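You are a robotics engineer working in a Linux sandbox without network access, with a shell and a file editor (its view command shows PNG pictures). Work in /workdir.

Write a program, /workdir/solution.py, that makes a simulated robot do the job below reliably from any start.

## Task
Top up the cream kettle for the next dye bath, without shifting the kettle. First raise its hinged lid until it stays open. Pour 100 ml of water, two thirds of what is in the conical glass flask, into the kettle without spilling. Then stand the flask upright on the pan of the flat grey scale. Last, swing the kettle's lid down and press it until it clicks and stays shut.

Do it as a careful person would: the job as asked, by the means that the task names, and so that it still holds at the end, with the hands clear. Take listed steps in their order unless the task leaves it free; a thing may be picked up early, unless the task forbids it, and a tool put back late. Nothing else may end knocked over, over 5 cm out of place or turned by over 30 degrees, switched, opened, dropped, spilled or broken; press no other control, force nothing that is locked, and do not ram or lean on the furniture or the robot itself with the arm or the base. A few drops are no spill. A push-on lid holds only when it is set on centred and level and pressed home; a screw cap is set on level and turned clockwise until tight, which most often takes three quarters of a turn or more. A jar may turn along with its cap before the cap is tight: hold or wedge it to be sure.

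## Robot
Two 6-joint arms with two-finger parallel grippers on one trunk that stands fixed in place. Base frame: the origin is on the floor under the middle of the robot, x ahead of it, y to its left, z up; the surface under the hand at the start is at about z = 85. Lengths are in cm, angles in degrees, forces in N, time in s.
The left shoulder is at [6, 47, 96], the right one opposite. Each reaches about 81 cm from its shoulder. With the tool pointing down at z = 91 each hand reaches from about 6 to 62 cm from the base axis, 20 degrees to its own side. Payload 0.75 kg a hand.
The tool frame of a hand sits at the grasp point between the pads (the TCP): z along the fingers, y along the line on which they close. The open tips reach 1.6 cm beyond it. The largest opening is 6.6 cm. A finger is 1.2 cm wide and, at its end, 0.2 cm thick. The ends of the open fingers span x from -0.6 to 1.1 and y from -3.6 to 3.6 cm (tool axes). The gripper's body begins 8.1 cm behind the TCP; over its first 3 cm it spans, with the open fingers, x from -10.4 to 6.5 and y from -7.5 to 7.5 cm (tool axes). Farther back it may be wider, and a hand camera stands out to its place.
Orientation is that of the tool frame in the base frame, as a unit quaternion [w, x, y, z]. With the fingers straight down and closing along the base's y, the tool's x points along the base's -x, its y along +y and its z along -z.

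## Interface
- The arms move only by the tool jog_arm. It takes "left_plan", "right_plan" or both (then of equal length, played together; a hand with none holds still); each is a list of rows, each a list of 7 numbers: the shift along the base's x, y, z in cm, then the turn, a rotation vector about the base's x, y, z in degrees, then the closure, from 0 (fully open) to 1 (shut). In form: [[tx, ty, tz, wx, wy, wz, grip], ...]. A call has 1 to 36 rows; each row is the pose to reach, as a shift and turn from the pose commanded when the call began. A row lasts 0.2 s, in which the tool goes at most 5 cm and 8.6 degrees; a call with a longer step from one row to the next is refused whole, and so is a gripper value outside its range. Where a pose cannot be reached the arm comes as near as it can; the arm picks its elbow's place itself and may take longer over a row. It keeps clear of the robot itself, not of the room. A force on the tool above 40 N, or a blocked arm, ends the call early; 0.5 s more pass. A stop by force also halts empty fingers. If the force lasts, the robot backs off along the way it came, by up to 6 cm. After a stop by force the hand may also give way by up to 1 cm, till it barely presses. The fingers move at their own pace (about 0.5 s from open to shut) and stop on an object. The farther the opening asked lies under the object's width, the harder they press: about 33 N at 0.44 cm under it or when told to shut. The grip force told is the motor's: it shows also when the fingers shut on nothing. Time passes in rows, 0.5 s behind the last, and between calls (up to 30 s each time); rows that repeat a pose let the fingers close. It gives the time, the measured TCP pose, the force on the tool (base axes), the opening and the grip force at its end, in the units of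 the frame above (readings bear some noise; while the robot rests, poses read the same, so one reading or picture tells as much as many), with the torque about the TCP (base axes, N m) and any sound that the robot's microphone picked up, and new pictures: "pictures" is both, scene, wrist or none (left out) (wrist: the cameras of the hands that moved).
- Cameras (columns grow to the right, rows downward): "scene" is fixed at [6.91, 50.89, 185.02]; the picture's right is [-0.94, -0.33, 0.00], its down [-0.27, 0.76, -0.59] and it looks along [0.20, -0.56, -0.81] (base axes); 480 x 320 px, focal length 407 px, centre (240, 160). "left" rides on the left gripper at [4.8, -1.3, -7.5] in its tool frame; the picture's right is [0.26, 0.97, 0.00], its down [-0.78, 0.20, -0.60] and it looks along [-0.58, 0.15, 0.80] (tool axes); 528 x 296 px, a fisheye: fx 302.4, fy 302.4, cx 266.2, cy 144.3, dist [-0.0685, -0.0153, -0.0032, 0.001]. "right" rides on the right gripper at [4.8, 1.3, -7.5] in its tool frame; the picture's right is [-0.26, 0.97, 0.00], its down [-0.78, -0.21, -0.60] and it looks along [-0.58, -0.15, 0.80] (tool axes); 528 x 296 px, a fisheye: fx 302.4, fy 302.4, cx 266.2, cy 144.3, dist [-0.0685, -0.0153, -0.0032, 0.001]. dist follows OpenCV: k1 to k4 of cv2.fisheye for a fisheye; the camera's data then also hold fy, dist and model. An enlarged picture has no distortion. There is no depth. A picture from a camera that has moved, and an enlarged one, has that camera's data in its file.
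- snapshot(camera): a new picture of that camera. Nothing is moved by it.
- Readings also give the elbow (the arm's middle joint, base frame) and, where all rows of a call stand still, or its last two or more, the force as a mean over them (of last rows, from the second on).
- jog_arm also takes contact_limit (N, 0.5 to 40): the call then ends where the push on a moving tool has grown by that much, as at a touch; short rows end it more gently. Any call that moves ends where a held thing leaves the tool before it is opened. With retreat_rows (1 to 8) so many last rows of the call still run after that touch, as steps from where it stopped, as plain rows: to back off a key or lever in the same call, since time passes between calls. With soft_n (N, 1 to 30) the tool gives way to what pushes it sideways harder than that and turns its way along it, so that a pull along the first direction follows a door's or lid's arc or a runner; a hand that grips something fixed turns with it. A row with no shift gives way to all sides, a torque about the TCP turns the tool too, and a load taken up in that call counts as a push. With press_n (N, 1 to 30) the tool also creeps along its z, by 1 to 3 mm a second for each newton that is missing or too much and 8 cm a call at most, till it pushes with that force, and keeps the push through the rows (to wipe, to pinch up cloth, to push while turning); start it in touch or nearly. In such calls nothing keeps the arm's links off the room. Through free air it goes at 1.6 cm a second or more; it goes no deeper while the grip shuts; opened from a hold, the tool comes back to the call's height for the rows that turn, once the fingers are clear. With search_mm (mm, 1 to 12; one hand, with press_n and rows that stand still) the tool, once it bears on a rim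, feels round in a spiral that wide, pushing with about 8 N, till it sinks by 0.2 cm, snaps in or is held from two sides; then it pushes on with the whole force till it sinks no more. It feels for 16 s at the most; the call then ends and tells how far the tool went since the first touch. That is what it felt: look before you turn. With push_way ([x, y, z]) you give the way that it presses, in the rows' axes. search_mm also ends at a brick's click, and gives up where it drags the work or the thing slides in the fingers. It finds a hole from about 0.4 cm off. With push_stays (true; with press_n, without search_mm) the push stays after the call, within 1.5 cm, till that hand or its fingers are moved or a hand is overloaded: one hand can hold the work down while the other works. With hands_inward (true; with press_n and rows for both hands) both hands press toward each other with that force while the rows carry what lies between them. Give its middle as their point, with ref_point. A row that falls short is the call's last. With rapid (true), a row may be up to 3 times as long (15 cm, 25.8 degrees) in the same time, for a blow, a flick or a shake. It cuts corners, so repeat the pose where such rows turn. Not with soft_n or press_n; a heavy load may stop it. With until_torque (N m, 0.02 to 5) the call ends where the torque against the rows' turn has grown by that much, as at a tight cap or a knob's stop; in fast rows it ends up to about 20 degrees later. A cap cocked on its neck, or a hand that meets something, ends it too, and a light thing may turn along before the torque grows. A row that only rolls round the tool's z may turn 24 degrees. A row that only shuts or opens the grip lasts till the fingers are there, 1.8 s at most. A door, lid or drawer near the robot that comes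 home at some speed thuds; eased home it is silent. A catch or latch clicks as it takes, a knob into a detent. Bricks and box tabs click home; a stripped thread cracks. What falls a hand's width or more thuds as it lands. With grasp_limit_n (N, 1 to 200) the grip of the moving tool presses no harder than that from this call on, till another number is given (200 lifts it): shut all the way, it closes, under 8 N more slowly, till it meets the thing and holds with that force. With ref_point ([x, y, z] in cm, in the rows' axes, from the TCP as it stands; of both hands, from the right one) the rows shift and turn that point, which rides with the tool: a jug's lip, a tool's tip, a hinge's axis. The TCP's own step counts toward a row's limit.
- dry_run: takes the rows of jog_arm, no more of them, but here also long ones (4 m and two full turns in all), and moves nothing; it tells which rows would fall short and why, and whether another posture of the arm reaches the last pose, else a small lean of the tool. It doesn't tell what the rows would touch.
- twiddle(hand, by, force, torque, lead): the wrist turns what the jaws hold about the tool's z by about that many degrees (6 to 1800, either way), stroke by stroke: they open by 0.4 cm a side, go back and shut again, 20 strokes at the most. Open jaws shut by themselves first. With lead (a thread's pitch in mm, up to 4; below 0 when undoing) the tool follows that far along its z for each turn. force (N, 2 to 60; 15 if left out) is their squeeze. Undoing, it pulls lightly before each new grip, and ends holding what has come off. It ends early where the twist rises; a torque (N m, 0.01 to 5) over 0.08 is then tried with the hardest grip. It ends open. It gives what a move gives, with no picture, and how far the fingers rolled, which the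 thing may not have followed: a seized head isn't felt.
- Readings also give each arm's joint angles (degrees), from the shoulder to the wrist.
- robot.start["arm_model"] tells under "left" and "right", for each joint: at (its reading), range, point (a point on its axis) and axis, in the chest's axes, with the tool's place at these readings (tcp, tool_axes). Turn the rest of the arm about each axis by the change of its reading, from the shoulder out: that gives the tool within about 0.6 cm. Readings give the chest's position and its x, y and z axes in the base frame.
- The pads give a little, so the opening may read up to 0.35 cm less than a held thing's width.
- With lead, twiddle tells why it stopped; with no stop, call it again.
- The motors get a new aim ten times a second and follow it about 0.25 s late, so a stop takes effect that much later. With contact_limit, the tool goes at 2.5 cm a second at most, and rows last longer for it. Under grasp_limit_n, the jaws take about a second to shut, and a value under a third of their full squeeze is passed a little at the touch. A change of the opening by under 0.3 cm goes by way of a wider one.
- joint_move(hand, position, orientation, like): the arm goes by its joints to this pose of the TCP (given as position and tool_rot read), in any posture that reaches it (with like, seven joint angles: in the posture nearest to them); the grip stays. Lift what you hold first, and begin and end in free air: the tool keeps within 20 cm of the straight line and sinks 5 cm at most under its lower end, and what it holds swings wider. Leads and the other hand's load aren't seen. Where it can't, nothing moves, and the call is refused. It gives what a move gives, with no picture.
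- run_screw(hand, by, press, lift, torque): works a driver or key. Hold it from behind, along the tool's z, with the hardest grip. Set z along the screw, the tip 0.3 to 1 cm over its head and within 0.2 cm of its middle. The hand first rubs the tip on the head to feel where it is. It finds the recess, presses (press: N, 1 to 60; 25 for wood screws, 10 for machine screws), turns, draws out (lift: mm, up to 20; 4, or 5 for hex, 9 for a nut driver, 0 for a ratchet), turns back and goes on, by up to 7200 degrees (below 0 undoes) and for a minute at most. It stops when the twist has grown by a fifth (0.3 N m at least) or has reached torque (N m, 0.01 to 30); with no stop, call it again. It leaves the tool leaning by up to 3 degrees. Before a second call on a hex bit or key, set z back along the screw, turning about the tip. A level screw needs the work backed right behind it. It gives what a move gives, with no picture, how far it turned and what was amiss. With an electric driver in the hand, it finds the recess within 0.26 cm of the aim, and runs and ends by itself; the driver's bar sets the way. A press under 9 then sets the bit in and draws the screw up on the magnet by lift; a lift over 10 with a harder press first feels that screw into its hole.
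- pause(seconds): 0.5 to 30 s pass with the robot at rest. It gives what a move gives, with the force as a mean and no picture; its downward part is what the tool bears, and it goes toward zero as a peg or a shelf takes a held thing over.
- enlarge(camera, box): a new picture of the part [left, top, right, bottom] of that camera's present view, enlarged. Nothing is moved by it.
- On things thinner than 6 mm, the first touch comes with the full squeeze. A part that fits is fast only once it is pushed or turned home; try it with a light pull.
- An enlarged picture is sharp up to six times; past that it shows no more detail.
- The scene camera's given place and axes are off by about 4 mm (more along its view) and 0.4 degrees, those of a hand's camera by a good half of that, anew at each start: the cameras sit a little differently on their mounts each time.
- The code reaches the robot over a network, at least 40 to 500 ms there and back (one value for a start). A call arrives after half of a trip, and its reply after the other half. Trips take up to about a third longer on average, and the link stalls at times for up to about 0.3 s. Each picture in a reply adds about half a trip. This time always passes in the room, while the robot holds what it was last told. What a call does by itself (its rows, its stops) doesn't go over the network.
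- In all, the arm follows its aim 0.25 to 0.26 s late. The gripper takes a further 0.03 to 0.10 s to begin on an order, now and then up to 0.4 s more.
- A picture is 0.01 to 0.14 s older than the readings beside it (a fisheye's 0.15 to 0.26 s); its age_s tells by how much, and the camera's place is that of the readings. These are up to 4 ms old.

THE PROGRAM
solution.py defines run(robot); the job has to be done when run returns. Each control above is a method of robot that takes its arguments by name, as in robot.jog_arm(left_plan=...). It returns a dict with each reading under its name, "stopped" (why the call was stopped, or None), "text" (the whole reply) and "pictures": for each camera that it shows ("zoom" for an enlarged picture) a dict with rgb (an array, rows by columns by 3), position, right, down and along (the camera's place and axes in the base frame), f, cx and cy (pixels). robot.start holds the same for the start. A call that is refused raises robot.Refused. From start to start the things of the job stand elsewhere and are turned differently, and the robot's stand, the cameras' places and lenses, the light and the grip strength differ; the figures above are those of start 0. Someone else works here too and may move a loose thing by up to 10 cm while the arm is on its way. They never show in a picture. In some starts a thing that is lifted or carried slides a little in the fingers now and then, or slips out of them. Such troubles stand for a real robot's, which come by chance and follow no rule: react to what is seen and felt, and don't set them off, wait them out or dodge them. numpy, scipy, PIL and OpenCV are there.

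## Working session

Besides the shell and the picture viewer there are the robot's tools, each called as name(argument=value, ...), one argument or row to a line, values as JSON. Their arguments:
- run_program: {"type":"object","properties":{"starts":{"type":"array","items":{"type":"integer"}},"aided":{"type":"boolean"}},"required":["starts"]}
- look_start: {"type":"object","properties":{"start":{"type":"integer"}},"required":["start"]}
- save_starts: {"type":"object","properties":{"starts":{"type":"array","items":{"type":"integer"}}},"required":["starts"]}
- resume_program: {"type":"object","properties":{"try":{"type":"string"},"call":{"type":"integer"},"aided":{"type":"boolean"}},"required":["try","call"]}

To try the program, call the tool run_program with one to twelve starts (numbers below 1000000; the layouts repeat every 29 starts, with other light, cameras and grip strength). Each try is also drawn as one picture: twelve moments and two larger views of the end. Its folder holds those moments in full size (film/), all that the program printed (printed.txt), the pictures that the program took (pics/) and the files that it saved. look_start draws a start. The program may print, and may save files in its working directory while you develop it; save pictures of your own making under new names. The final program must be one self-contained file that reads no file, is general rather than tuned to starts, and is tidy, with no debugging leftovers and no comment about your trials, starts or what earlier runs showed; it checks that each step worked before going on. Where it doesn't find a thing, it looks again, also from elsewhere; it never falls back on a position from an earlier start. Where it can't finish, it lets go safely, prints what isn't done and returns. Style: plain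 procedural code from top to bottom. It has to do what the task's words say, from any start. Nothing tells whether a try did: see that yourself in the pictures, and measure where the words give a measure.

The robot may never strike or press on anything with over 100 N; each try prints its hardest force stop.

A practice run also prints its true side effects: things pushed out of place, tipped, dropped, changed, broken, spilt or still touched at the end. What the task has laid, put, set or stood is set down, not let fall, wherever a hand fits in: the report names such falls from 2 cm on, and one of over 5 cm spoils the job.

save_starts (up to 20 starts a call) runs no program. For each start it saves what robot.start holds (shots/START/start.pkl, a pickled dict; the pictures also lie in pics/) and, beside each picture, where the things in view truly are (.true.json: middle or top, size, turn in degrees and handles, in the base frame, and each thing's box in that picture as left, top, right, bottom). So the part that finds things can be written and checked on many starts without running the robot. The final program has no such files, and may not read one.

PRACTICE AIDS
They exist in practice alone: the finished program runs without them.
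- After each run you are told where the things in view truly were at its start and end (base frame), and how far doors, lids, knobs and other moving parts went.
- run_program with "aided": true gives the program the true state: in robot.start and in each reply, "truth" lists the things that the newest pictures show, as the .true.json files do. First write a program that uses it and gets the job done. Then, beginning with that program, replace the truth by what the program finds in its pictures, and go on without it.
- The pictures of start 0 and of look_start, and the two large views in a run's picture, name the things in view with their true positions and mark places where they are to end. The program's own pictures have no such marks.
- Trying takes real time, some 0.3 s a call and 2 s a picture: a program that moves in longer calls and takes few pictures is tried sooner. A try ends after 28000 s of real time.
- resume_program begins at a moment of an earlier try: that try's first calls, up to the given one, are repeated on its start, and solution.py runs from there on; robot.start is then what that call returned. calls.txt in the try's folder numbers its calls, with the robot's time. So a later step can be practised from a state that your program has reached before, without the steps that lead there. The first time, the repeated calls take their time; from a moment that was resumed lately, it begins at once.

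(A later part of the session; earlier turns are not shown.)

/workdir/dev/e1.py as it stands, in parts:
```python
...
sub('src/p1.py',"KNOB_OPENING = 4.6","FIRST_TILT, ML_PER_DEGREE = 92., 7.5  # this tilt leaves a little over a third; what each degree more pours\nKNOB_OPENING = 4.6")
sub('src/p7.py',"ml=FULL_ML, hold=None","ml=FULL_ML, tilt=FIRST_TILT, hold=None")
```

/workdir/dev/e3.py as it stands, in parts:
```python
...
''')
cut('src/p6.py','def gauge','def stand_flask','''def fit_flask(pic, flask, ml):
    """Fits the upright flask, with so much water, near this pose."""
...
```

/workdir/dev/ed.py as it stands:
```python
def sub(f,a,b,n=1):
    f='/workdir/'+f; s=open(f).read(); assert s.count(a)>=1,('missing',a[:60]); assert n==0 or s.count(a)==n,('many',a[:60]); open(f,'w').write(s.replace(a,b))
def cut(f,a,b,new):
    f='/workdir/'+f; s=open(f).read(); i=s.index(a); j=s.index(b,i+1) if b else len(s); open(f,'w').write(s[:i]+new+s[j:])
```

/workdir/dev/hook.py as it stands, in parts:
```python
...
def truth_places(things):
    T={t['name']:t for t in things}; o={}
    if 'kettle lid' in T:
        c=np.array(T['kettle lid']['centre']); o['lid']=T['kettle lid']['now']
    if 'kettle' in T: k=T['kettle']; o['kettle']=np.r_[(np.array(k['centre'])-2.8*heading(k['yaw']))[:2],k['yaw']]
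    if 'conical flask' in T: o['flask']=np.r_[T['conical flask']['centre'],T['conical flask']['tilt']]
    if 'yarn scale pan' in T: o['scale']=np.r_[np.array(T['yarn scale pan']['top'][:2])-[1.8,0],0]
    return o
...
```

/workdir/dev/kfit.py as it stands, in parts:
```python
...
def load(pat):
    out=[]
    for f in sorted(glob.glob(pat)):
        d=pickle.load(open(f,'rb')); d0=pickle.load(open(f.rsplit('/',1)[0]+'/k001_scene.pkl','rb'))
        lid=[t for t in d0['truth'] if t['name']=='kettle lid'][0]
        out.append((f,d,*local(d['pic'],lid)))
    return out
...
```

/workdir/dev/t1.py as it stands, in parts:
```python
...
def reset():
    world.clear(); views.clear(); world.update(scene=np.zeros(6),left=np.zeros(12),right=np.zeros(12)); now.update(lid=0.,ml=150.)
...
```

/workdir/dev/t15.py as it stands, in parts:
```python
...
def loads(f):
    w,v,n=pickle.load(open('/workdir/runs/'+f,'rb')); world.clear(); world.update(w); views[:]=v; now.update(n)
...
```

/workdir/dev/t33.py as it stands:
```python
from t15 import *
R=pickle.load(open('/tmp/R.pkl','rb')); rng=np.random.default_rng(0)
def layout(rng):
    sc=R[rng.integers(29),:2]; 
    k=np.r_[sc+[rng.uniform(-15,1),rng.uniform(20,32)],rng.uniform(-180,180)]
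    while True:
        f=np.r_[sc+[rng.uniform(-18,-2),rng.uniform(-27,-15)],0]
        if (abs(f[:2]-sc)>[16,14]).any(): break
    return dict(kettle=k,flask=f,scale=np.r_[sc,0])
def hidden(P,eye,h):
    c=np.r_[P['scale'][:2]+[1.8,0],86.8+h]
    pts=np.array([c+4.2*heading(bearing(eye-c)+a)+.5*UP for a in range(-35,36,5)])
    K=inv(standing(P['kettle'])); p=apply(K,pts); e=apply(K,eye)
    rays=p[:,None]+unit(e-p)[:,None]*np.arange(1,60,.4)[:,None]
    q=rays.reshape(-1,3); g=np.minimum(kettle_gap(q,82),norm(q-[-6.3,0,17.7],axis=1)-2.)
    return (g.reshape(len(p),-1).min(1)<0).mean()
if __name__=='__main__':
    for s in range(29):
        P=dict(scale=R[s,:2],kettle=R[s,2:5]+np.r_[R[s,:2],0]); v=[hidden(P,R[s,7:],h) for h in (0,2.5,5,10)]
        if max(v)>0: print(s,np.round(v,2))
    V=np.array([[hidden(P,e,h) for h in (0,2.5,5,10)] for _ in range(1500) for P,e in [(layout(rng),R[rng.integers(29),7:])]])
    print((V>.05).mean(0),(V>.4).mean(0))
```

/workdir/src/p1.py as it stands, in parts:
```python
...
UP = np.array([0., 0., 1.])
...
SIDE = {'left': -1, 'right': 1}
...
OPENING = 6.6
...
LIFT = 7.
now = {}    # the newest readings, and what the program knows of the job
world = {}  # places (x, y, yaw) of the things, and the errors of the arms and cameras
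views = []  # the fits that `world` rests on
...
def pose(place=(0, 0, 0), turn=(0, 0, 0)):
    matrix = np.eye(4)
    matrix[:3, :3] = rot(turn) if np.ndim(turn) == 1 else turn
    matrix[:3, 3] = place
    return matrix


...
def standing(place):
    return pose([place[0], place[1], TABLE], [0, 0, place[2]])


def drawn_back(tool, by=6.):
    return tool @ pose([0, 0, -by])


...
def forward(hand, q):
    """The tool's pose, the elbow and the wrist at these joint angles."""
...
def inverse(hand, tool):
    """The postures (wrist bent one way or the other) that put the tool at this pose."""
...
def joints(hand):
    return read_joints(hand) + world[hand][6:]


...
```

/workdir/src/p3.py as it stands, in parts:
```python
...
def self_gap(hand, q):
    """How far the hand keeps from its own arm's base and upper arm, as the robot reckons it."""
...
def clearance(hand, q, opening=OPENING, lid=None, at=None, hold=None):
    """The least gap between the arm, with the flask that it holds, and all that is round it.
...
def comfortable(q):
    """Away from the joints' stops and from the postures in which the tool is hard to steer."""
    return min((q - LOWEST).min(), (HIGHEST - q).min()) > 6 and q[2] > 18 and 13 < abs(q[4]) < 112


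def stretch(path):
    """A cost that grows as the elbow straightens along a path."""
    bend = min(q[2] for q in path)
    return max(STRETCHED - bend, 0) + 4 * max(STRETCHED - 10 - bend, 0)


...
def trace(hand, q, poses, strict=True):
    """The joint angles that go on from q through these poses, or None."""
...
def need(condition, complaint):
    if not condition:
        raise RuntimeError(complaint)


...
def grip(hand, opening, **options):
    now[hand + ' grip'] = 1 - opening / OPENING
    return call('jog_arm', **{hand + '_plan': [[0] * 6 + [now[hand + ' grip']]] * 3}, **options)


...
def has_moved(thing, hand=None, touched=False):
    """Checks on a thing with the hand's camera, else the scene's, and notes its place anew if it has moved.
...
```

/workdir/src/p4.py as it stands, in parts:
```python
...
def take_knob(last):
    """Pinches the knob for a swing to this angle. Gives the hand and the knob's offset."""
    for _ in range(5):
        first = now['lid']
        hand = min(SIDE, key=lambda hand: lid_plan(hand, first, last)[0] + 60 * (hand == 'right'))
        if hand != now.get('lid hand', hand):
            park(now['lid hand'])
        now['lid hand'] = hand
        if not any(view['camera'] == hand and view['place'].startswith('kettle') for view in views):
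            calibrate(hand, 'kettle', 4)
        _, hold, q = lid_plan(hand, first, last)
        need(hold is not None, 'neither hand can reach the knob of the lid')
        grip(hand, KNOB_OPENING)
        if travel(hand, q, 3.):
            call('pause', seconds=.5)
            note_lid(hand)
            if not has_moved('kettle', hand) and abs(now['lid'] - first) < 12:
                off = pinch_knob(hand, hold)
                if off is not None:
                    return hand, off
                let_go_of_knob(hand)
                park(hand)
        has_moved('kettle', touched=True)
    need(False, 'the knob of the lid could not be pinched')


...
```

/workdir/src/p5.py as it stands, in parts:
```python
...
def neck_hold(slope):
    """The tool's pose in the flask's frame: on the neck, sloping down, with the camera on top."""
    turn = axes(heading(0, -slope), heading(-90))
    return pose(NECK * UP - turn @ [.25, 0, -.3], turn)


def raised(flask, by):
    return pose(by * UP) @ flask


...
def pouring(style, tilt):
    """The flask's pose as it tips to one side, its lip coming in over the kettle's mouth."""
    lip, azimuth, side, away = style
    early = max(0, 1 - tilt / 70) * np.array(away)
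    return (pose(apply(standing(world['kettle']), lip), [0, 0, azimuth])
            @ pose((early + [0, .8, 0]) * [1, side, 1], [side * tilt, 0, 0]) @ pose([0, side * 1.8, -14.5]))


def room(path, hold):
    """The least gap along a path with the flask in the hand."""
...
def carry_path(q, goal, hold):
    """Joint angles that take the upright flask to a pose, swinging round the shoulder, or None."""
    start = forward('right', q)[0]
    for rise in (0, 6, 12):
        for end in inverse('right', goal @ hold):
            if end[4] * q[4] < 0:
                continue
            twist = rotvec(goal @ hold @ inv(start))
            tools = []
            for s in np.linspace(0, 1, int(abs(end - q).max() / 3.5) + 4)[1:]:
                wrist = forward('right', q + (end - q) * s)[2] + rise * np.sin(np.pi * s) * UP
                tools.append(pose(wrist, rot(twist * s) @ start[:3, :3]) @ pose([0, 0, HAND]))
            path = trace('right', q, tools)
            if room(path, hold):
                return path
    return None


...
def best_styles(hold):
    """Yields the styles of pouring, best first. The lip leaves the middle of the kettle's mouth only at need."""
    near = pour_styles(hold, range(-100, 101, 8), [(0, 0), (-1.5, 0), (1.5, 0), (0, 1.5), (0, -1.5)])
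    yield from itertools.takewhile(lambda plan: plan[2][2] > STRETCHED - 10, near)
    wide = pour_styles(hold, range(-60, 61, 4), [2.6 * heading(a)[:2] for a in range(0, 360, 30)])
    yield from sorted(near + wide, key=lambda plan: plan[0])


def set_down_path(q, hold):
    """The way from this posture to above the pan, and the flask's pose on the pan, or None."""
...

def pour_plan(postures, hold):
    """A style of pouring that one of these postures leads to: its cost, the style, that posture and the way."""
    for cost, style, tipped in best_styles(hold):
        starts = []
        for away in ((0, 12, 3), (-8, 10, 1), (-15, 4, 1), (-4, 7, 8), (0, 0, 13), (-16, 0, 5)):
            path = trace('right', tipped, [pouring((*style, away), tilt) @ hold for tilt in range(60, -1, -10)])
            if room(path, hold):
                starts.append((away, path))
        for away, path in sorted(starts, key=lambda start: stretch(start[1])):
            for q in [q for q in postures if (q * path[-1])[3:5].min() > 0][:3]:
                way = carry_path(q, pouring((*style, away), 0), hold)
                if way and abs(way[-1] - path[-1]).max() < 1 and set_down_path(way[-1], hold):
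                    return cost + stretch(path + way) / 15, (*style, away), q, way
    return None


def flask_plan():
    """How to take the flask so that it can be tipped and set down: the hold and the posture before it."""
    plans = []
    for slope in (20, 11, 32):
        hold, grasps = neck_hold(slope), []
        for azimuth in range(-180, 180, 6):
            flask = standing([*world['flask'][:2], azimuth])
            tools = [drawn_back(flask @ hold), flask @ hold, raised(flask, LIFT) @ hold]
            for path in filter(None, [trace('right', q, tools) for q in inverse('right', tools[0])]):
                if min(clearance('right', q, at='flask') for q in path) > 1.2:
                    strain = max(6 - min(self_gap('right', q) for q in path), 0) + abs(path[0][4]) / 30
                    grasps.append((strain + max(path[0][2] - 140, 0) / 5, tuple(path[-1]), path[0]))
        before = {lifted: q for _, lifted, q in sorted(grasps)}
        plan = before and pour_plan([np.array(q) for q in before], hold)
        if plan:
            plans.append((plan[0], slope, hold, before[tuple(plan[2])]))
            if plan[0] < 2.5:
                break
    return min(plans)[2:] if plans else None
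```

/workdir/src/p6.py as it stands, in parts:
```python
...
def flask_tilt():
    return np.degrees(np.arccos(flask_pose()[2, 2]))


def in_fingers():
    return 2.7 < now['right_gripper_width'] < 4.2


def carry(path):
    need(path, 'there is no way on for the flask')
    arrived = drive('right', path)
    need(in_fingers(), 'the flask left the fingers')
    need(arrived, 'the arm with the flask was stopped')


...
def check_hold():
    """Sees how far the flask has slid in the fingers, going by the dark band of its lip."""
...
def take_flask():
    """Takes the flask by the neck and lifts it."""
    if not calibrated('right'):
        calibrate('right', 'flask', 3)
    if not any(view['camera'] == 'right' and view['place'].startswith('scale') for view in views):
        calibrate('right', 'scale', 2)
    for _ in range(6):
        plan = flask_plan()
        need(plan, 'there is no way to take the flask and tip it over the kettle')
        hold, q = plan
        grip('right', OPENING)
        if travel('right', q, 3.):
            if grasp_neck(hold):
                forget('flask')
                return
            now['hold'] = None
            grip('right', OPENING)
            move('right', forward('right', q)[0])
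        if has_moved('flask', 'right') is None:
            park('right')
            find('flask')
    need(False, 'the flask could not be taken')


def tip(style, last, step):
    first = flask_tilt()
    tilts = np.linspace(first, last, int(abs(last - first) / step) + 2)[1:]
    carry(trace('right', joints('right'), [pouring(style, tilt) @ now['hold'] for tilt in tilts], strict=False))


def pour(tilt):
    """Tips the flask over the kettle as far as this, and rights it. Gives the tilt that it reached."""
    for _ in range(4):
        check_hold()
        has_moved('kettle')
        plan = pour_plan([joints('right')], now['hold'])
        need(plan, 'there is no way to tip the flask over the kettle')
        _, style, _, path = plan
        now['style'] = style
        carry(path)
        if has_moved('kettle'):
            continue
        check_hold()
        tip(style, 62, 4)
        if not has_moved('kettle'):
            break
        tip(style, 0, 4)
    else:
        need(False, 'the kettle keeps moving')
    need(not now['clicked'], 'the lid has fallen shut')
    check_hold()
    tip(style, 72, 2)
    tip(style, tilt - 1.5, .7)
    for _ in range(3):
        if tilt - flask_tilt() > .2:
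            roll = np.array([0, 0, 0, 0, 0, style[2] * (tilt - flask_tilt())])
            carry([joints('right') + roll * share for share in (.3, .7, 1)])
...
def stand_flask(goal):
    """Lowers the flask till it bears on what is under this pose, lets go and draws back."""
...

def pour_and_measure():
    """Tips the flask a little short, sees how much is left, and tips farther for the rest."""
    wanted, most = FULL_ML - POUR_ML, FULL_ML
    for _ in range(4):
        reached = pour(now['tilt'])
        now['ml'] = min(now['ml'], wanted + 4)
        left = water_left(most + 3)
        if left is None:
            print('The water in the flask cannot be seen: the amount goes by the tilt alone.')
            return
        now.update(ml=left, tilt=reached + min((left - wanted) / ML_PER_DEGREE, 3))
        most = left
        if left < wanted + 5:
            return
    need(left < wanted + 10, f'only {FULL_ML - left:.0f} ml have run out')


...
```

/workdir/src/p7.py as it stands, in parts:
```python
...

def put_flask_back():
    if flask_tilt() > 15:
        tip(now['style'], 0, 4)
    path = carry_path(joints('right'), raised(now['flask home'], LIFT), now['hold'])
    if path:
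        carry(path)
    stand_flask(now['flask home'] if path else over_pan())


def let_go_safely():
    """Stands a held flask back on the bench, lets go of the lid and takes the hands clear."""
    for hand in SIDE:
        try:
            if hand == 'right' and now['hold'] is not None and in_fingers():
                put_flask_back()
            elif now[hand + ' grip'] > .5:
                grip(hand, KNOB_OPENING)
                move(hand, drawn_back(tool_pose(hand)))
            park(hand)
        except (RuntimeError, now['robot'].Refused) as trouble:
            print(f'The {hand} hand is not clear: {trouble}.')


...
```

resume_program(
  try="035_start100",
  call=104,
  aided=true,
)

```text
start 100: the program ran to its end; ended at 136 s after 0 calls; force stops 0; side effects: flask is still touched; picture: runs/037_start100/film.png
truly, at the start (base frame, cm): kettle lid middle [37.5, 16.1, 104.9], turned to -0.0 degrees (shut 0.0, open 82.0); conical flask middle [33.1, -39.3, 92.2], turned -171.0 degrees; kettle middle [35.4, 14.2, 94.8], turned -136.0 degrees; yarn scale pan top [45.8, -15.0, 86.8], turned -90.0 degrees; wad of wool waste middle [29.5, -50.5, 85.7], turned 10.0 degrees; wad of wool waste middle [35.0, -53.5, 85.7], turned -40.0 degrees; wad of wool waste middle [41.0, -51.5, 85.7], turned -90.0 degrees; empty paper tube middle [50.0, -64.0, 86.4], turned 90.0 degrees; yarn scale tare button middle [35.4, -20.5, 86.9], slid to -0.0 (shut 0.0, open 0.2); lint roller middle [60.2, -34.9, 87.6], turned 0.0 degrees; kettle switch middle [27.0, 19.5, 87.2], turned to -0.0 degrees (shut 0.0, open 14.0); rust yarn cop middle [53.5, 72.5, 87.6], turned 83.0 degrees; threaded madder yarn cop middle [70.0, -59.0, 101.8],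 turned -90.0 degrees
truly, at the end (base frame, cm): kettle lid middle [33.9, 12.8, 110.6], turned to 82.0 degrees (shut 0.0, open 82.0); conical flask middle [48.8, 8.3, 116.4], turned -168.0 degrees; kettle middle [35.5, 14.3, 94.8], turned -137.0 degrees; yarn scale pan top [45.8, -15.0, 86.8], turned -90.0 degrees; silver marl yarn cop middle [73.7, 23.2, 91.9], turned 83.0 degrees; denim heather yarn cop middle [70.5, 18.5, 87.5], turned -70.0 degrees; kettle switch middle [27.1, 19.7, 87.2], turned to 0.0 degrees (shut 0.0, open 14.0); yarn scale middle [44.0, -15.0, 85.9], turned -90.0 degrees; shaggy cream yarn cop middle [73.6, 30.2, 90.1], turned 66.0 degrees; charcoal marl yarn cop middle [80.6, 14.0, 92.5], turned 80.0 degrees
truly, parts that move: kettle lid turns from 0 (shut) to 82 (open) degrees: -0 at the start, -0 to 82 on the way, 82 at the end; yarn scale tare button slides from 0 (shut) to 2 (open) mm: -0 at the start, -0 to -0 on the way, -0 at the end; kettle switch turns from 0 (shut) to 14 (open) degrees: -0 at the start, -0 to -0 on the way, 0 at the end; lint roller drum turns from 0 (shut) to 360 (open) degrees: -0 at the start, -0 to -0 on the way, -0 at the end; stapler arm turns from 0 (shut) to 9 (open) degrees: -0 at the start, -0 to -0 on the way, -0 at the end; left bench drawer slides from 0 (shut) to 330 (open) mm: 0 at the start, 0 to 0 on the way, 0 at the end; reel crank turns from 0 (shut) to 360 (open) degrees: 0 at the start, 0 to 0 on the way, 0 at the end
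[ 51.4  48.5  25.5  17.9  27.6 158.9] [-9.4, -12.1, -6.4] None {'lid': 82.0, 'kettle': [37.5, 16.2, -137.0], 'flask': [48.8, 8.3, 116.4, 5.0], 'scale': [44.0, -15.0, 0.0]}
[[0.04, 0.87, 0.5, 48.19], [0.19, -0.49, 0.85, 10.41], [0.98, 0.06, -0.18, 120.95], [0.0, 0.0, 0.0, 1.0]]
```

resume_program(
  try="035_start100",
  call=107,
  aided=true,
)

```text
start 100: the program ran to its end; ended at 142 s after 0 calls; force stops 1, the hardest at 40 N; side effects: flask is still touched; flask does not stay where it was left; picture: runs/038_start100/film.png
truly, at the start (base frame, cm): kettle lid middle [37.5, 16.1, 104.9], turned to -0.0 degrees (shut 0.0, open 82.0); conical flask middle [33.1, -39.3, 92.2], turned -171.0 degrees; kettle middle [35.4, 14.2, 94.8], turned -136.0 degrees; yarn scale pan top [45.8, -15.0, 86.8], turned -90.0 degrees; wad of wool waste middle [29.5, -50.5, 85.7], turned 10.0 degrees; wad of wool waste middle [35.0, -53.5, 85.7], turned -40.0 degrees; wad of wool waste middle [41.0, -51.5, 85.7], turned -90.0 degrees; empty paper tube middle [50.0, -64.0, 86.4], turned 90.0 degrees; yarn scale tare button middle [35.4, -20.5, 86.9], slid to -0.0 (shut 0.0, open 0.2); lint roller middle [60.2, -34.9, 87.6], turned 0.0 degrees; kettle switch middle [27.0, 19.5, 87.2], turned to -0.0 degrees (shut 0.0, open 14.0); rust yarn cop middle [53.5, 72.5, 87.6], turned 83.0 degrees; threaded madder yarn cop middle [70.0, -59.0, 101.8], turned -90.0 degrees
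truly, at the end (base frame, cm): kettle lid middle [33.9, 12.8, 110.6], turned to 82.0 degrees (shut 0.0, open 82.0); conical flask middle [49.0, 9.1, 116.8], turned -168.0 degrees; kettle middle [35.5, 14.3, 94.8], turned -137.0 degrees; yarn scale pan top [45.8, -15.0, 86.8], turned -90.0 degrees; navy yarn ball middle [60.6, 22.6, 87.3], turned -173.0 degrees; silver marl yarn cop middle [73.7, 23.2, 91.9], turned 83.0 degrees; denim heather yarn cop middle [70.5, 18.5, 87.5], turned -70.0 degrees; yarn scale middle [44.0, -15.0, 85.9], turned -90.0 degrees; shaggy cream yarn cop middle [73.6, 30.2, 90.1], turned 66.0 degrees
truly, parts that move: kettle lid turns from 0 (shut) to 82 (open) degrees: -0 at the start, -0 to 82 on the way, 82 at the end; yarn scale tare button slides from 0 (shut) to 2 (open) mm: -0 at the start, -0 to -0 on the way, -0 at the end; kettle switch turns from 0 (shut) to 14 (open) degrees: -0 at the start, -0 to -0 on the way, -0 at the end
[ 53.   52.2  17.7   9.5  30.6 159.8] [6.3, 7.5, 6.1] stopped in row 23 (right hand): the force on the tool passed its limit at 40 N (the readings are from after the stop); the commanded pose is now the measured one {'lid': 82.0, 'kettle': [37.5, 16.2, -137.0], 'flask': [49.0, 9.1, 116.8, 9.0], 'scale': [44.0, -15.0, 0.0]}
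[[-0.07, 0.85, 0.52, 47.95], [0.25, -0.49, 0.83, 11.46], [0.97, 0.19, -0.18, 121.55], [0.0, 0.0, 0.0, 1.0]]
```

```bash
cd /workdir/dev && cat t15.py | head -30; cat > t61.py <<'E'
from t33 import *
import pickle,glob
w,v,n=pickle.load(open('/workdir/runs/036_start100/state_take_flask.pkl','rb')); world.update(w); views.extend(v); now.update(n)
print({k:np.round(x,2).tolist() for k,x in world.items()})
mount=now['right picture']['mount']
for f in sorted(glob.glob('/workdir/runs/035_start100/pics/*_right.json'))[-6:]:
    c=json.load(open(f)); T=pose(c['position'],np.column_stack([c[k] for k in('right','down','along')]))@inv(mount)
    print(f[-14:],T[:3,3].round(1),round(np.degrees(np.arcsin(-T[2,2])),1),[q.round().tolist() for q in inverse('right',T)])
E
python3 t61.py
```

```text
from t1 import *
import glob
exec(''.join(open(f).read() for f in sorted(glob.glob('/workdir/src/p[3-7].py'))))
def loads(f):
    w,v,n=pickle.load(open('/workdir/runs/'+f,'rb')); world.clear(); world.update(w); views[:]=v; now.update(n)
if __name__=='__main__':
    loads('024_start2/state_open_lid.pkl'); print({k:v.round(1).tolist() for k,v in world.items()},now['lid'])
    for slope in (20,11,32,0,45):
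        S=list(best_styles(neck_hold(slope))); print(slope,len(S),[(s[0].tolist(),round(s[1]),s[2],q.round().astype(int).tolist()) for s,q in S[:4]])
    t=time.time(); P=flask_plan(); print(P is not None,time.time()-t)
{'scene': [-0.26, -0.69, -0.32, -0.28, -0.35, -0.62], 'left': [0.24, 0.14, -0.13, -0.03, 0.17, -0.01, -0.84, 0.23, 0.24, 2.03, 0.18, 1.04], 'right': [-0.02, 0.16, -0.18, 0.08, 0.07, -0.01, -1.97, 0.17, -0.29, 3.86, 2.52, 0.05], 'scale': [43.76, -15.01, -0.6], 'kettle before view 8': [37.4, 16.5, -136.67], 'kettle': [37.34, 16.53, -136.93], 'flask before view 16': [32.64, -39.45, 0.02]}
105_right.json [ 32.5 -23.8 106.2] 36.5 [[17.0, -7.0, 113.0, 57.0, 60.0, 33.0], [17.0, -7.0, 113.0, -123.0, -60.0, -147.0]]
113_right.json [ 29.1 -43.6  96.3] 15.1 [[-42.0, 10.0, 136.0, 64.0, 90.0, 33.0], [-42.0, 10.0, 136.0, -116.0, -90.0, -147.0]]
115_right.json [ 30.3 -40.9  95.8] 15.3 [[-34.0, 10.0, 137.0, 70.0, 85.0, 33.0], [-34.0, 10.0, 137.0, -110.0, -85.0, -147.0]]
121_right.json [ 31.9 -38.4 102.2] 15.8 [[-26.0, -4.0, 133.0, 74.0, 84.0, 51.0], [-26.0, -4.0, 133.0, -106.0, -84.0, -129.0]]
127_right.json [ 48.2  10.3 121.1] 10.0 [[51.0, 48.0, 26.0, 19.0, 27.0, 158.0], [51.0, 48.0, 26.0, -161.0, -27.0, -22.0]]
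147_right.json [ 48.6  10.  124.8] 7.2 [[51.0, 53.0, 12.0, 11.0, 33.0, 166.0], [51.0, 53.0, 12.0, -169.0, -33.0, -14.0]]
```

```bash
cd /workdir/dev && cat > t62.py <<'E'
from t33 import *
loads('036_start100/state_take_flask.pkl'); K=world['kettle'].copy(); now['hold']=None
world['flask']=world['flask before view 16'].copy()
def desc(hold,r):
    cost,style,q1,way=r
    tipp=trace('right',way[-1],[pouring(style,t)@hold for t in range(2,98,10)],strict=False)
    return f"cost {cost:.1f} lip {style[0].round(1).tolist()} az {style[1]:.0f} side {style[2]} away {style[3]} lifted {q1.round().astype(int).tolist()} elbow {[round(p[2]) for p in tipp[::3]]} end {tipp[-1].round().astype(int).tolist()}"
for i in range(6):
    r=np.random.default_rng(i); world['kettle']=K+r.normal(0,[.15,.15,.7])*(i>0); world['flask']=world['flask before view 16'].copy()
    t=time.time(); P=flask_plan()
    hold,q=P; F=forward('right',q)[0]@pose([0,0,6]); q1=trace('right',q,[F,pose(LIFT*UP)@F])[-1]
    del world['flask']
    print(i,'slope',round(np.degrees(np.arcsin(-hold[2,2]))),desc(hold,pour_plan([q1],hold)),round(time.time()-t),flush=True)
    for d in ([.3,0,0],[0,0,.3]):
        h=pose(d)@hold; R=pour_plan([q1],h); print('    ',d,R and desc(h,R),flush=True)
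E
python3 t62.py
```

```text
0 slope 11 cost 5.7 lip [1.0, 0.0, 36.0] az 76 side 1 away (-15, 4, 1) lifted [-28, -4, 133, -101, -86, -129] elbow [85, 67, 44, 35] end [59, 45, 35, -108, -29, 22] 6
     [0.3, 0, 0] cost 6.3 lip [1.0, 0.0, 36.0] az 68 side 1 away (-16, 0, 5) lifted [-28, -4, 133, -101, -86, -129] elbow [78, 63, 43, 36] end [62, 44, 36, -117, -19, 31]
     [0, 0, 0.3] cost 5.7 lip [1.8, 1.3, 36.0] az 76 side 1 away (-15, 4, 1) lifted [-28, -4, 133, -101, -86, -129] elbow [87, 70, 48, 40] end [58, 42, 40, -103, -30, 17]
1 slope 11 cost 5.9 lip [0.8, 2.3, 26.5] az 100 side -1 away (-16, 0, 5) lifted [-28, -4, 133, 79, 86, 51] elbow [55, 48, 36, 36] end [50, 55, 36, 91, 39, -4] 10
     [0.3, 0, 0] cost 10.8 lip [1.0, 0.0, 36.0] az 60 side -1 away (0, 12, 3) lifted [-28, -4, 133, 79, 86, 51] elbow [24, 31, 35, 36] end [66, 45, 36, -63, 20, 149]
     [0, 0, 0.3] cost 10.3 lip [1.0, 0.0, 36.0] az 60 side -1 away (0, 12, 3) lifted [-28, -4, 133, 79, 86, 51] elbow [25, 32, 36, 37] end [67, 44, 37, -65, 20, 152]
2 slope 11 cost 5.6 lip [1.0, 0.0, 36.0] az 76 side 1 away (-15, 4, 1) lifted [-28, -4, 133, -101, -86, -129] elbow [85, 68, 44, 35] end [59, 45, 35, -107, -29, 22] 6
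     [0.3, 0, 0] cost 6.2 lip [1.0, 0.0, 36.0] az 68 side 1 away (-16, 0, 5) lifted [-28, -4, 133, -101, -86, -129] elbow [78, 64, 43, 37] end [62, 44, 37, -117, -19, 30]
     [0, 0, 0.3] cost 5.7 lip [1.8, 1.3, 36.0] az 76 side 1 away (-15, 4, 1) lifted [-28, -4, 133, -101, -86, -129] elbow [87, 70, 48, 40] end [58, 42, 40, -103, -30, 17]
3 slope 11 cost 5.6 lip [1.0, 0.0, 36.0] az 75 side 1 away (-15, 4, 1) lifted [-28, -4, 133, -101, -86, -129] elbow [86, 68, 45, 36] end [59, 44, 36, -107, -29, 21] 6
     [0.3, 0, 0] cost 5.7 lip [1.8, 1.3, 36.0] az 75 side 1 away (-15, 4, 1) lifted [-28, -4, 133, -101, -86, -129] elbow [87, 70, 48, 40] end [58, 42, 40, -103, -30, 17]
     [0, 0, 0.3] cost 5.6 lip [1.0, 0.0, 36.0] az 75 side 1 away (-15, 4, 1) lifted [-28, -4, 133, -101, -86, -129] elbow [85, 67, 44, 36] end [58, 45, 36, -107, -29, 21]
4 slope 11 cost 5.6 lip [1.0, 0.0, 36.0] az 76 side 1 away (-15, 4, 1) lifted [-28, -4, 133, -101, -86, -129] elbow [85, 68, 44, 35] end [59, 45, 35, -107, -29, 22] 7
     [0.3, 0, 0] cost 5.8 lip [1.8, 1.3, 36.0] az 76 side 1 away (-15, 4, 1) lifted [-28, -4, 133, -101, -86, -129] elbow [87, 70, 47, 39] end [58, 43, 39, -104, -30, 18]
     [0, 0, 0.3] cost 5.7 lip [1.8, 1.3, 36.0] az 76 side 1 away (-15, 4, 1) lifted [-28, -4, 133, -101, -86, -129] elbow [87, 70, 48, 40] end [58, 42, 40, -103, -30, 17]
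5 slope 11 cost 5.6 lip [1.0, 0.0, 36.0] az 76 side 1 away (-15, 4, 1) lifted [-28, -4, 133, -101, -86, -129] elbow [86, 68, 45, 36] end [59, 44, 36, -107, -29, 21] 7
     [0.3, 0, 0] cost 5.7 lip [1.8, 1.3, 36.0] az 76 side 1 away (-15, 4, 1) lifted [-28, -4, 133, -101, -86, -129] elbow [87, 70, 48, 40] end [58, 42, 40, -103, -30, 17]
     [0, 0, 0.3] cost 5.6 lip [1.0, 0.0, 36.0] az 76 side 1 away (-15, 4, 1) lifted [-28, -4, 133, -101, -86, -129] elbow [85, 67, 44, 36] end [59, 45, 36, -107, -29, 21]
```

```bash
cd /workdir/dev && cp -r ../src /tmp/src_old && python3 - <<'E'
from ed import *
sub('src/p5.py',"""            if end[4] * q[4] < 0:
                continue
""","""            if end[4] * q[4] < 0 or not comfortable(end):
                continue
""")
sub('src/p5.py',"""            path = trace('right', q, tools)
            if room(path, hold):
                return path
""","""            path = trace('right', q, tools, strict=comfortable(q))
            if room(path, hold):
                return path
""")
sub('src/p5.py',"""    for cost, style, tipped in best_styles(hold):
        starts = []
""","""    for cost, style, tipped in best_styles(hold):
        if all(q[4] * tipped[4] < 0 for q in postures):
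            continue
        starts = []
""")
cut('src/p5.py',"def flask_plan():",None,'''def grasps(hold):
    """The ways to take the flask with this hold, easiest first: the posture after the lift, and the one before."""
    found = []
    for azimuth in range(-180, 180, 6):
        flask = standing([*world['flask'][:2], azimuth])
        tools = [drawn_back(flask @ hold), flask @ hold, raised(flask, LIFT) @ hold]
        for path in filter(None, [trace('right', q, tools) for q in inverse('right', tools[0])]):
            if min(clearance('right', q, at='flask') for q in path) > 1.2:
                strain = max(6 - min(self_gap('right', q) for q in path), 0) + abs(path[0][4]) / 30
                found.append((strain + max(path[0][2] - 140, 0) / 5, tuple(path[-1]), path[0]))
    return {lifted: q for _, lifted, q in sorted(found)}


def flask_plan():
    """How to take the flask so that it can be tipped and set down, even if it slides a little in the fingers.

    Gives the cost of the pouring, the hold and the posture before it, or None.
    """
    plans = []
    for slope in (20, 11, 32):
        hold = neck_hold(slope)
        before = grasps(hold)
        postures = [np.array(q) for q in before]
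        while plan := postures and pour_plan(postures, hold):
            cost, _, lifted, _ = plan
            slid = [pour_plan([lifted], pose([by, 0, by]) @ hold) for by in (-.5, .5)]
            worst = max([cost] + [other[0] if other else 20 for other in slid])
            plans.append((worst, hold, before[tuple(lifted)]))
            if worst < 3:
                return plans[-1]
            postures = [q for q in postures if q[4] * lifted[4] < 0 and worst > cost + 1.5]
    return min(plans, key=lambda plan: plan[0], default=None)


''')
sub('src/p6.py',"""        hold, q = plan
        grip('right', OPENING)
""","""        now['pour cost'], hold, q = plan
        grip('right', OPENING)
""")
sub('src/p6.py',"""    for _ in range(4):
        check_hold()
        has_moved('kettle')
        plan = pour_plan([joints('right')], now['hold'])
        need(plan, 'there is no way to tip the flask over the kettle')
""","""    for _ in range(5):
        check_hold()
        has_moved('kettle')
        plan = pour_plan([joints('right')], now['hold'])
        if not plan or plan[0] > now['pour cost'] + 3:  # this hold no longer suits
            put_flask_back()
            take_flask()
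            continue
""")
sub('src/p6.py',"need(False, 'the kettle keeps moving')","need(False, 'the flask could not be brought over the kettle')")
sub('src/p6.py','''def pour_and_measure():''','''def put_flask_back():
    carry(carry_path(joints('right'), raised(now['flask home'], LIFT), now['hold']))
    stand_flask(now['flask home'])


def pour_and_measure():''')
cut('src/p7.py',"def put_flask_back():","def let_go_safely():","")
sub('src/p7.py',"""in_fingers():
                put_flask_back()
""","""in_fingers():
                if flask_tilt() > 15:
                    tip(now['style'], 0, 4)
                put_flask_back()
""")
E
cat > t63.py <<'E'
# plan, then re-plan with a slid hold and a slightly different kettle
from t33 import *
import glob
if sys.argv[1]=='old':
    exec(open('/tmp/src_old/p5.py').read())
def elbow(hold,r):
    if not r: return 0
    cost,style,q1,way=r
    tipp=trace('right',way[-1],[pouring(style,t)@hold for t in range(2,98,10)],strict=False)
    return round(min(p[2] for p in tipp+way)) if tipp else -1
for s in range(int(sys.argv[2]),int(sys.argv[3])):
  for seed in range(int(sys.argv[4]),int(sys.argv[5])):
    r=np.random.default_rng([s,seed]); reset(); world.update(truth_places(json.load(open(f'/workdir/shots/{s}/pics/000_scene.true.json'))['things']))
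    world['kettle']=world['kettle']+r.normal(0,[.3,.3,1]); world['flask']=world['flask']+r.normal(0,[.3,.3,0]); now['lid']=82.
    for h in SIDE: world[h][6:]=r.normal(0,[1,1,1,2.5,1.5,1.5])
    t=time.process_time(); P=flask_plan(); t=time.process_time()-t
    if not P: print(s,seed,'FAIL'); continue
    hold,q=P[-2:]; F=forward('right',q)[0]@pose([0,0,6]); q1=trace('right',q,[F,pose(LIFT*UP)@F])[-1]; del world['flask']
    o=[]
    for sd in (.25,.25,.8,.8):
        h=pose(r.normal(0,[sd,0,sd]))@hold; R=pour_plan([q1],h); o.append(f'{R[0] if R else 99:.1f}/{elbow(h,R)}')
    print(s,seed,'slope',round(np.degrees(np.arcsin(-hold[2,2]))),'cost',round(P[0],1) if len(P)==3 else '-','q',q1[3:].round().astype(int).tolist(),*o,'t',round(t),flush=True)
E
(python3 t63.py old 0 29 0 1 > /tmp/o63.txt &) ; timeout 570 python3 t63.py new 0 29 0 1 > /tmp/n63.txt; paste /tmp/o63.txt /tmp/n63.txt | column -t -s$'\t'
```

```text
bash: column: command not found
```

```bash
paste /tmp/o63.txt /tmp/n63.txt
```

```text
0 0 slope 20 cost - q [77, 71, 63] 2.3/41 7.2/23 2.2/43 1.6/44 t 1	0 0 slope 20 cost 2.2 q [77, 71, 63] 2.3/41 7.2/23 2.2/43 1.6/44 t 2
1 0 slope 20 cost - q [71, 83, 59] 1.9/75 2.0/75 1.1/81 1.8/76 t 1	1 0 slope 20 cost 2.7 q [71, 83, 59] 1.9/75 2.0/75 1.1/81 1.8/76 t 4
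2 0 slope 11 cost - q [-92, 69, -52] 3.3/38 3.3/38 3.0/37 2.7/39 t 4	2 0 slope 11 cost 4.9 q [-92, 69, -52] 3.3/38 3.3/38 3.0/37 2.7/39 t 16
3 0 slope 20 cost - q [113, -90, 124] 1.5/56 1.5/59 1.2/60 1.2/55 t 1	3 0 slope 20 cost 1.4 q [113, -90, 124] 1.5/56 1.5/59 1.2/60 1.2/55 t 3
4 0 slope 20 cost - q [90, 49, 66] 1.6/95 1.5/98 2.3/92 1.0/96 t 2	4 0 slope 20 cost 1.8 q [90, 49, 66] 1.6/95 1.5/98 2.3/92 1.0/96 t 5
5 0 slope 20 cost - q [74, 77, 63] 1.2/76 1.4/76 1.5/76 1.2/76 t 1	5 0 slope 20 cost 1.7 q [74, 77, 63] 1.2/76 1.4/76 1.5/76 1.2/76 t 4
6 0 slope 20 cost - q [77, 72, 63] 1.5/82 1.6/86 1.1/88 1.2/87 t 1	6 0 slope 20 cost 1.9 q [77, 72, 63] 1.5/82 1.6/86 1.1/88 1.2/87 t 4
7 0 slope 20 cost - q [92, -52, 115] 1.2/52 1.3/57 1.5/54 1.1/58 t 1	7 0 slope 20 cost 1.4 q [92, -52, 115] 1.2/52 1.3/57 1.5/54 1.1/58 t 2
8 0 slope 11 cost - q [-81, 83, -52] 1.6/66 1.7/66 1.6/66 1.9/67 t 3	8 0 slope 11 cost 2.1 q [-81, 83, -52] 1.6/66 1.7/66 1.6/66 1.9/67 t 7
9 0 slope 20 cost - q [82, 63, 64] 1.5/58 1.6/54 1.6/55 1.4/61 t 1	9 0 slope 20 cost 1.6 q [82, 63, 64] 1.5/58 1.6/54 1.6/55 1.4/61 t 2
10 0 slope 20 cost - q [-78, -34, -118] 1.2/46 1.1/46 1.2/47 1.5/49 t 1	10 0 slope 20 cost 1.5 q [-78, -34, -118] 1.2/46 1.1/46 1.2/47 1.5/49 t 2
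11 0 slope 20 cost - q [55, 104, 48] 1.4/88 1.2/89 1.1/96 1.2/94 t 2	11 0 slope 20 cost 1.8 q [55, 104, 48] 1.4/88 1.2/89 1.1/96 1.2/94 t 4
12 0 slope 11 cost - q [-94, -78, -127] 5.4/43 5.4/44 5.3/46 5.6/47 t 6	12 0 slope 11 cost 6.0 q [-94, -78, -127] 5.4/43 5.4/44 5.3/46 5.6/47 t 23
13 0 slope 11 cost - q [-97, -80, -127] 6.1/37 5.7/38 5.7/39 6.7/37 t 6	13 0 slope 11 cost 6.2 q [-97, -80, -127] 6.1/37 5.7/38 5.7/39 6.7/37 t 13
14 0 slope 20 cost - q [95, -57, 115] 1.6/38 2.2/35 1.7/44 1.3/44 t 0	14 0 slope 20 cost 2.1 q [95, -57, 115] 1.6/38 2.2/35 1.7/44 1.3/44 t 2
15 0 slope 20 cost - q [86, 55, 66] 2.0/48 1.6/48 2.3/42 1.7/46 t 1	15 0 slope 20 cost 2.6 q [96, -59, 115] 1.8/57 1.6/61 2.7/53 1.0/60 t 4
16 0 slope 11 cost - q [-91, 71, -52] 2.2/67 2.9/61 5.1/47 2.3/68 t 14	16 0 slope 11 cost 4.9 q [89, -71, 128] 4.5/46 4.7/44 4.8/41 4.9/50 t 60
17 0 slope 11 cost - q [112, 49, 47] 3.8/45 3.8/44 3.1/37 3.0/40 t 4	17 0 slope 11 cost 4.1 q [112, 49, 47] 3.8/45 3.8/44 3.1/37 3.0/40 t 13
18 0 slope 20 cost - q [82, 63, 64] 1.3/58 1.3/58 1.4/58 1.4/58 t 1	18 0 slope 20 cost 1.4 q [82, 63, 64] 1.3/58 1.3/58 1.4/58 1.4/58 t 3
19 0 slope 11 cost - q [-98, -82, -128] 5.5/42 5.6/41 5.7/45 5.2/46 t 5	19 0 slope 11 cost 5.8 q [-98, -82, -128] 5.5/42 5.6/41 5.7/45 5.2/46 t 20
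20 0 slope 11 cost - q [-81, -62, -129] 5.1/51 5.2/48 6.2/45 5.1/54 t 6	20 0 slope 11 cost 5.3 q [-81, -62, -129] 5.1/51 5.2/48 6.2/45 5.1/54 t 16
21 0 slope 11 cost - q [89, 73, 53] 4.5/37 4.9/36 4.6/37 5.5/35 t 5	21 0 slope 11 cost 4.8 q [89, 73, 53] 4.5/37 4.9/36 4.6/37 5.5/35 t 18
22 0 slope 20 cost - q [-63, 95, -54] 1.1/66 1.1/66 1.1/64 1.4/66 t 1	22 0 slope 20 cost 1.5 q [-63, 95, -54] 1.1/66 1.1/66 1.1/64 1.4/66 t 3
23 0 slope 20 cost - q [48, 111, 42] 1.4/87 1.4/87 1.1/88 1.2/81 t 1	23 0 slope 20 cost 1.5 q [48, 111, 42] 1.4/87 1.4/87 1.1/88 1.2/81 t 4
24 0 slope 20 cost - q [-82, 63, -64] 1.1/63 1.4/67 1.4/62 0.7/68 t 1	24 0 slope 20 cost 1.5 q [-82, 63, -64] 1.1/63 1.4/67 1.4/62 0.7/68 t 3
25 0 slope 20 cost - q [87, 54, 65] 1.7/57 1.9/57 1.4/57 1.1/62 t 1	25 0 slope 20 cost 2.4 q [87, 54, 65] 1.7/57 1.9/57 1.4/57 1.1/62 t 2
26 0 slope 20 cost - q [-67, 89, -56] 1.2/78 1.4/76 1.5/83 0.9/74 t 1	26 0 slope 20 cost 1.5 q [-67, 89, -56] 1.2/78 1.4/76 1.5/83 0.9/74 t 3
27 0 slope 20 cost - q [-88, -45, -115] 1.3/48 1.2/49 1.6/51 1.4/48 t 1	27 0 slope 20 cost 1.5 q [-88, -45, -115] 1.3/48 1.2/49 1.6/51 1.4/48 t 3
28 0 slope 20 cost - q [83, 61, 65] 1.5/65 1.1/66 1.5/67 1.3/73 t 1	28 0 slope 20 cost 1.5 q [83, 61, 65] 1.5/65 1.1/66 1.5/67 1.3/73 t 3
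```

```bash
cd /workdir/dev && python3 - <<'E'
from ed import *
cut('src/p5.py',"def pour_plan(postures, hold):","def grasps(hold):",'''def approach(postures, hold, style, tipped):
    """How one of these postures leads to a style: the added cost, the whole style, that posture and the way."""
    starts = []
    for away in ((0, 12, 3), (-8, 10, 1), (-15, 4, 1), (-4, 7, 8), (0, 0, 13), (-16, 0, 5)):
        path = trace('right', tipped, [pouring((*style, away), tilt) @ hold for tilt in range(60, -1, -10)])
        if room(path, hold):
            starts.append((away, path))
    for away, path in sorted(starts, key=lambda start: stretch(start[1])):
        for q in [q for q in postures if (q * path[-1])[3:5].min() > 0][:3]:
            way = carry_path(q, pouring((*style, away), 0), hold)
            if way and abs(way[-1] - path[-1]).max() < 1 and set_down_path(way[-1], hold):
                return stretch(path + way) / 15, (*style, away), q, way
    return None


def pour_plan(postures, hold):
    """The best pouring from one of these postures: its cost, the style, that posture and the way, or None."""
    plans = []
    for cost, style, tipped in best_styles(hold):
        found = any(q[4] * tipped[4] > 0 for q in postures) and approach(postures, hold, style, tipped)
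        if found:
            plans.append((cost + found[0], *found[1:]))
        if any(plan[0] < cost + 1 for plan in plans):
            break
    return min(plans, key=lambda plan: plan[0], default=None)


''')
sub('src/p5.py',"""            worst = max([cost] + [other[0] if other else 20 for other in slid])
            plans.append((worst, hold, before[tuple(lifted)]))
            if worst < 3:
                return plans[-1]
            postures = [q for q in postures if q[4] * lifted[4] < 0 and worst > cost + 1.5]
""","""            likely = np.mean([cost] + [other[0] if other else 20 for other in slid])
            plans.append((likely, hold, before[tuple(lifted)]))
            if likely < 2.6:
                return plans[-1]
            postures = [q for q in postures if q[4] * lifted[4] < 0 and likely > cost + 1]
""")
E
(python3 t63.py new 0 29 0 2 > /tmp/o63.txt &) ; timeout 575 python3 t63.py new 0 29 2 4 > /tmp/n63.txt; echo done
```

```text
done
```

```bash
sleep 120; cat /tmp/o63.txt /tmp/n63.txt | sort -n | awk '{m=999; for(i=11;i<=14;i++){split($i,a,"/"); if(a[2]<m)m=a[2]; if (a[1]>$6+3) r[$1]++}; if(m<36|| $6>3) print}'; cat /tmp/o63.txt /tmp/n63.txt | wc -l; pgrep -f t63
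```

```text
1 1 slope 20 cost 2.1 q [74, 78, 62] 1.6/76 2.0/75 1.5/80 99.0/0 t 3
2 0 slope 11 cost 3.7 q [-92, 69, -52] 3.3/38 3.3/38 3.0/37 2.7/39 t 10
2 1 slope 11 cost 3.4 q [-95, 67, -52] 3.5/38 3.2/37 5.7/31 2.5/35 t 7
2 2 slope 11 cost 3.7 q [-95, 67, -52] 3.3/35 3.6/36 3.2/38 4.7/33 t 7
2 3 slope 11 cost 3.5 q [-93, 68, -52] 3.1/36 3.5/40 2.3/45 3.9/38 t 8
12 0 slope 11 cost 5.6 q [-94, -78, -127] 5.4/43 5.4/44 5.3/46 5.6/47 t 16
12 1 slope 11 cost 5.6 q [-95, -78, -128] 5.5/44 5.4/46 5.6/44 6.5/37 t 16
12 2 slope 11 cost 5.6 q [-94, -78, -127] 5.3/44 5.5/44 5.0/44 6.2/43 t 19
12 3 slope 11 cost 5.6 q [-96, -79, -128] 5.6/43 5.6/43 5.0/47 6.1/42 t 15
13 0 slope 11 cost 5.6 q [-97, -80, -127] 6.1/37 5.7/38 5.7/39 6.7/37 t 17
13 1 slope 11 cost 5.9 q [101, -87, 129] 5.6/39 5.7/36 6.0/35 5.6/39 t 16
13 2 slope 11 cost 5.8 q [-97, -81, -128] 5.8/36 5.6/36 5.5/38 5.9/35 t 17
13 3 slope 11 cost 5.5 q [-96, -80, -128] 5.6/38 5.7/38 5.6/41 5.6/38 t 15
14 0 slope 20 cost 1.9 q [95, -57, 115] 1.6/38 2.2/35 1.7/44 1.3/44 t 2
14 1 slope 20 cost 1.6 q [95, -57, 115] 2.2/35 1.7/44 1.5/45 2.1/37 t 4
14 2 slope 20 cost 1.7 q [95, -57, 115] 2.5/35 1.7/44 2.0/41 1.6/46 t 2
16 0 slope 11 cost 3.3 q [-91, 71, -52] 2.2/67 2.9/61 5.1/47 2.3/68 t 46
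16 1 slope 11 cost 3.2 q [-91, 71, -52] 2.9/62 2.6/69 2.2/66 2.9/65 t 57
16 2 slope 11 cost 4.0 q [-92, 70, -52] 4.9/49 3.2/59 1.6/70 5.1/52 t 39
16 3 slope 11 cost 3.3 q [-91, 71, -53] 3.3/60 2.9/61 3.4/55 3.2/60 t 47
17 0 slope 11 cost 3.6 q [112, 49, 47] 3.8/45 3.8/44 3.1/37 3.0/40 t 15
17 1 slope 11 cost 3.5 q [113, 48, 47] 3.1/37 3.3/45 2.6/40 2.7/41 t 18
17 2 slope 11 cost 3.7 q [112, 49, 47] 3.6/45 3.7/46 2.7/39 3.3/43 t 16
17 3 slope 11 cost 3.6 q [114, 48, 47] 3.4/45 3.9/44 4.9/39 3.2/36 t 18
19 0 slope 11 cost 5.5 q [-98, -82, -128] 5.5/42 5.6/41 5.7/45 5.2/46 t 14
19 1 slope 11 cost 5.6 q [-98, -83, -128] 5.6/40 5.2/41 7.1/36 5.7/42 t 17
19 2 slope 11 cost 5.5 q [-97, -81, -128] 5.2/43 5.4/42 5.4/47 5.9/38 t 15
19 3 slope 11 cost 5.3 q [-97, -81, -128] 5.1/46 4.9/45 5.1/43 5.9/44 t 16
20 0 slope 11 cost 5.1 q [-81, -62, -129] 5.1/51 5.2/48 6.2/45 5.1/54 t 15
20 1 slope 11 cost 5.1 q [-81, -62, -128] 5.4/49 5.3/49 5.9/48 99.0/0 t 16
21 0 slope 11 cost 4.3 q [89, 73, 53] 4.5/37 4.9/36 4.6/37 5.5/35 t 18
21 1 slope 11 cost 4.1 q [89, 74, 53] 4.3/41 4.9/38 4.1/40 3.3/49 t 18
91
9388
```

```bash
cd /workdir/dev && cat > t64.py <<'E'
from t33 import *
for s,seed in ((1,1),(20,1)):
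    r=np.random.default_rng([s,seed]); reset(); world.update(truth_places(json.load(open(f'/workdir/shots/{s}/pics/000_scene.true.json'))['things']))
    world['kettle']=world['kettle']+r.normal(0,[.3,.3,1]); world['flask']=world['flask']+r.normal(0,[.3,.3,0]); now['lid']=82.
    for h in SIDE: world[h][6:]=r.normal(0,[1,1,1,2.5,1.5,1.5])
    P=flask_plan(); hold,q=P[-2:]; F=forward('right',q)[0]@pose([0,0,6]); q1=trace('right',q,[F,pose(LIFT*UP)@F])[-1]; home=F@inv(hold); del world['flask']
    for sd in (.25,.25,.8,.8): d=r.normal(0,[sd,0,sd])
    h=pose(d)@hold; t=time.time(); print(s,d.round(1),q1.round(),pour_plan([q1],h),time.time()-t,'home',carry_path(q1,raised(home,LIFT),h) is not None,'down',set_down_path(q1,h) is not None)
E
python3 t64.py; cat /tmp/o63.txt /tmp/n63.txt | sort -n | awk '$1>20{m=999; for(i=11;i<=14;i++){split($i,a,"/"); if(a[2]<m)m=a[2]}; if(m<36) print}'
```

```text
1 [1.3 0.  1.2] [-28. -13. 133.  74.  78.  62.] None 6.7959043979644775 home True down True
20 [ 1.9  0.  -2.5] [ -21.   -1.  130.  -81.  -62. -128.] None 18.156298637390137 home True down False
21 0 slope 11 cost 4.3 q [89, 73, 53] 4.5/37 4.9/36 4.6/37 5.5/35 t 18
```

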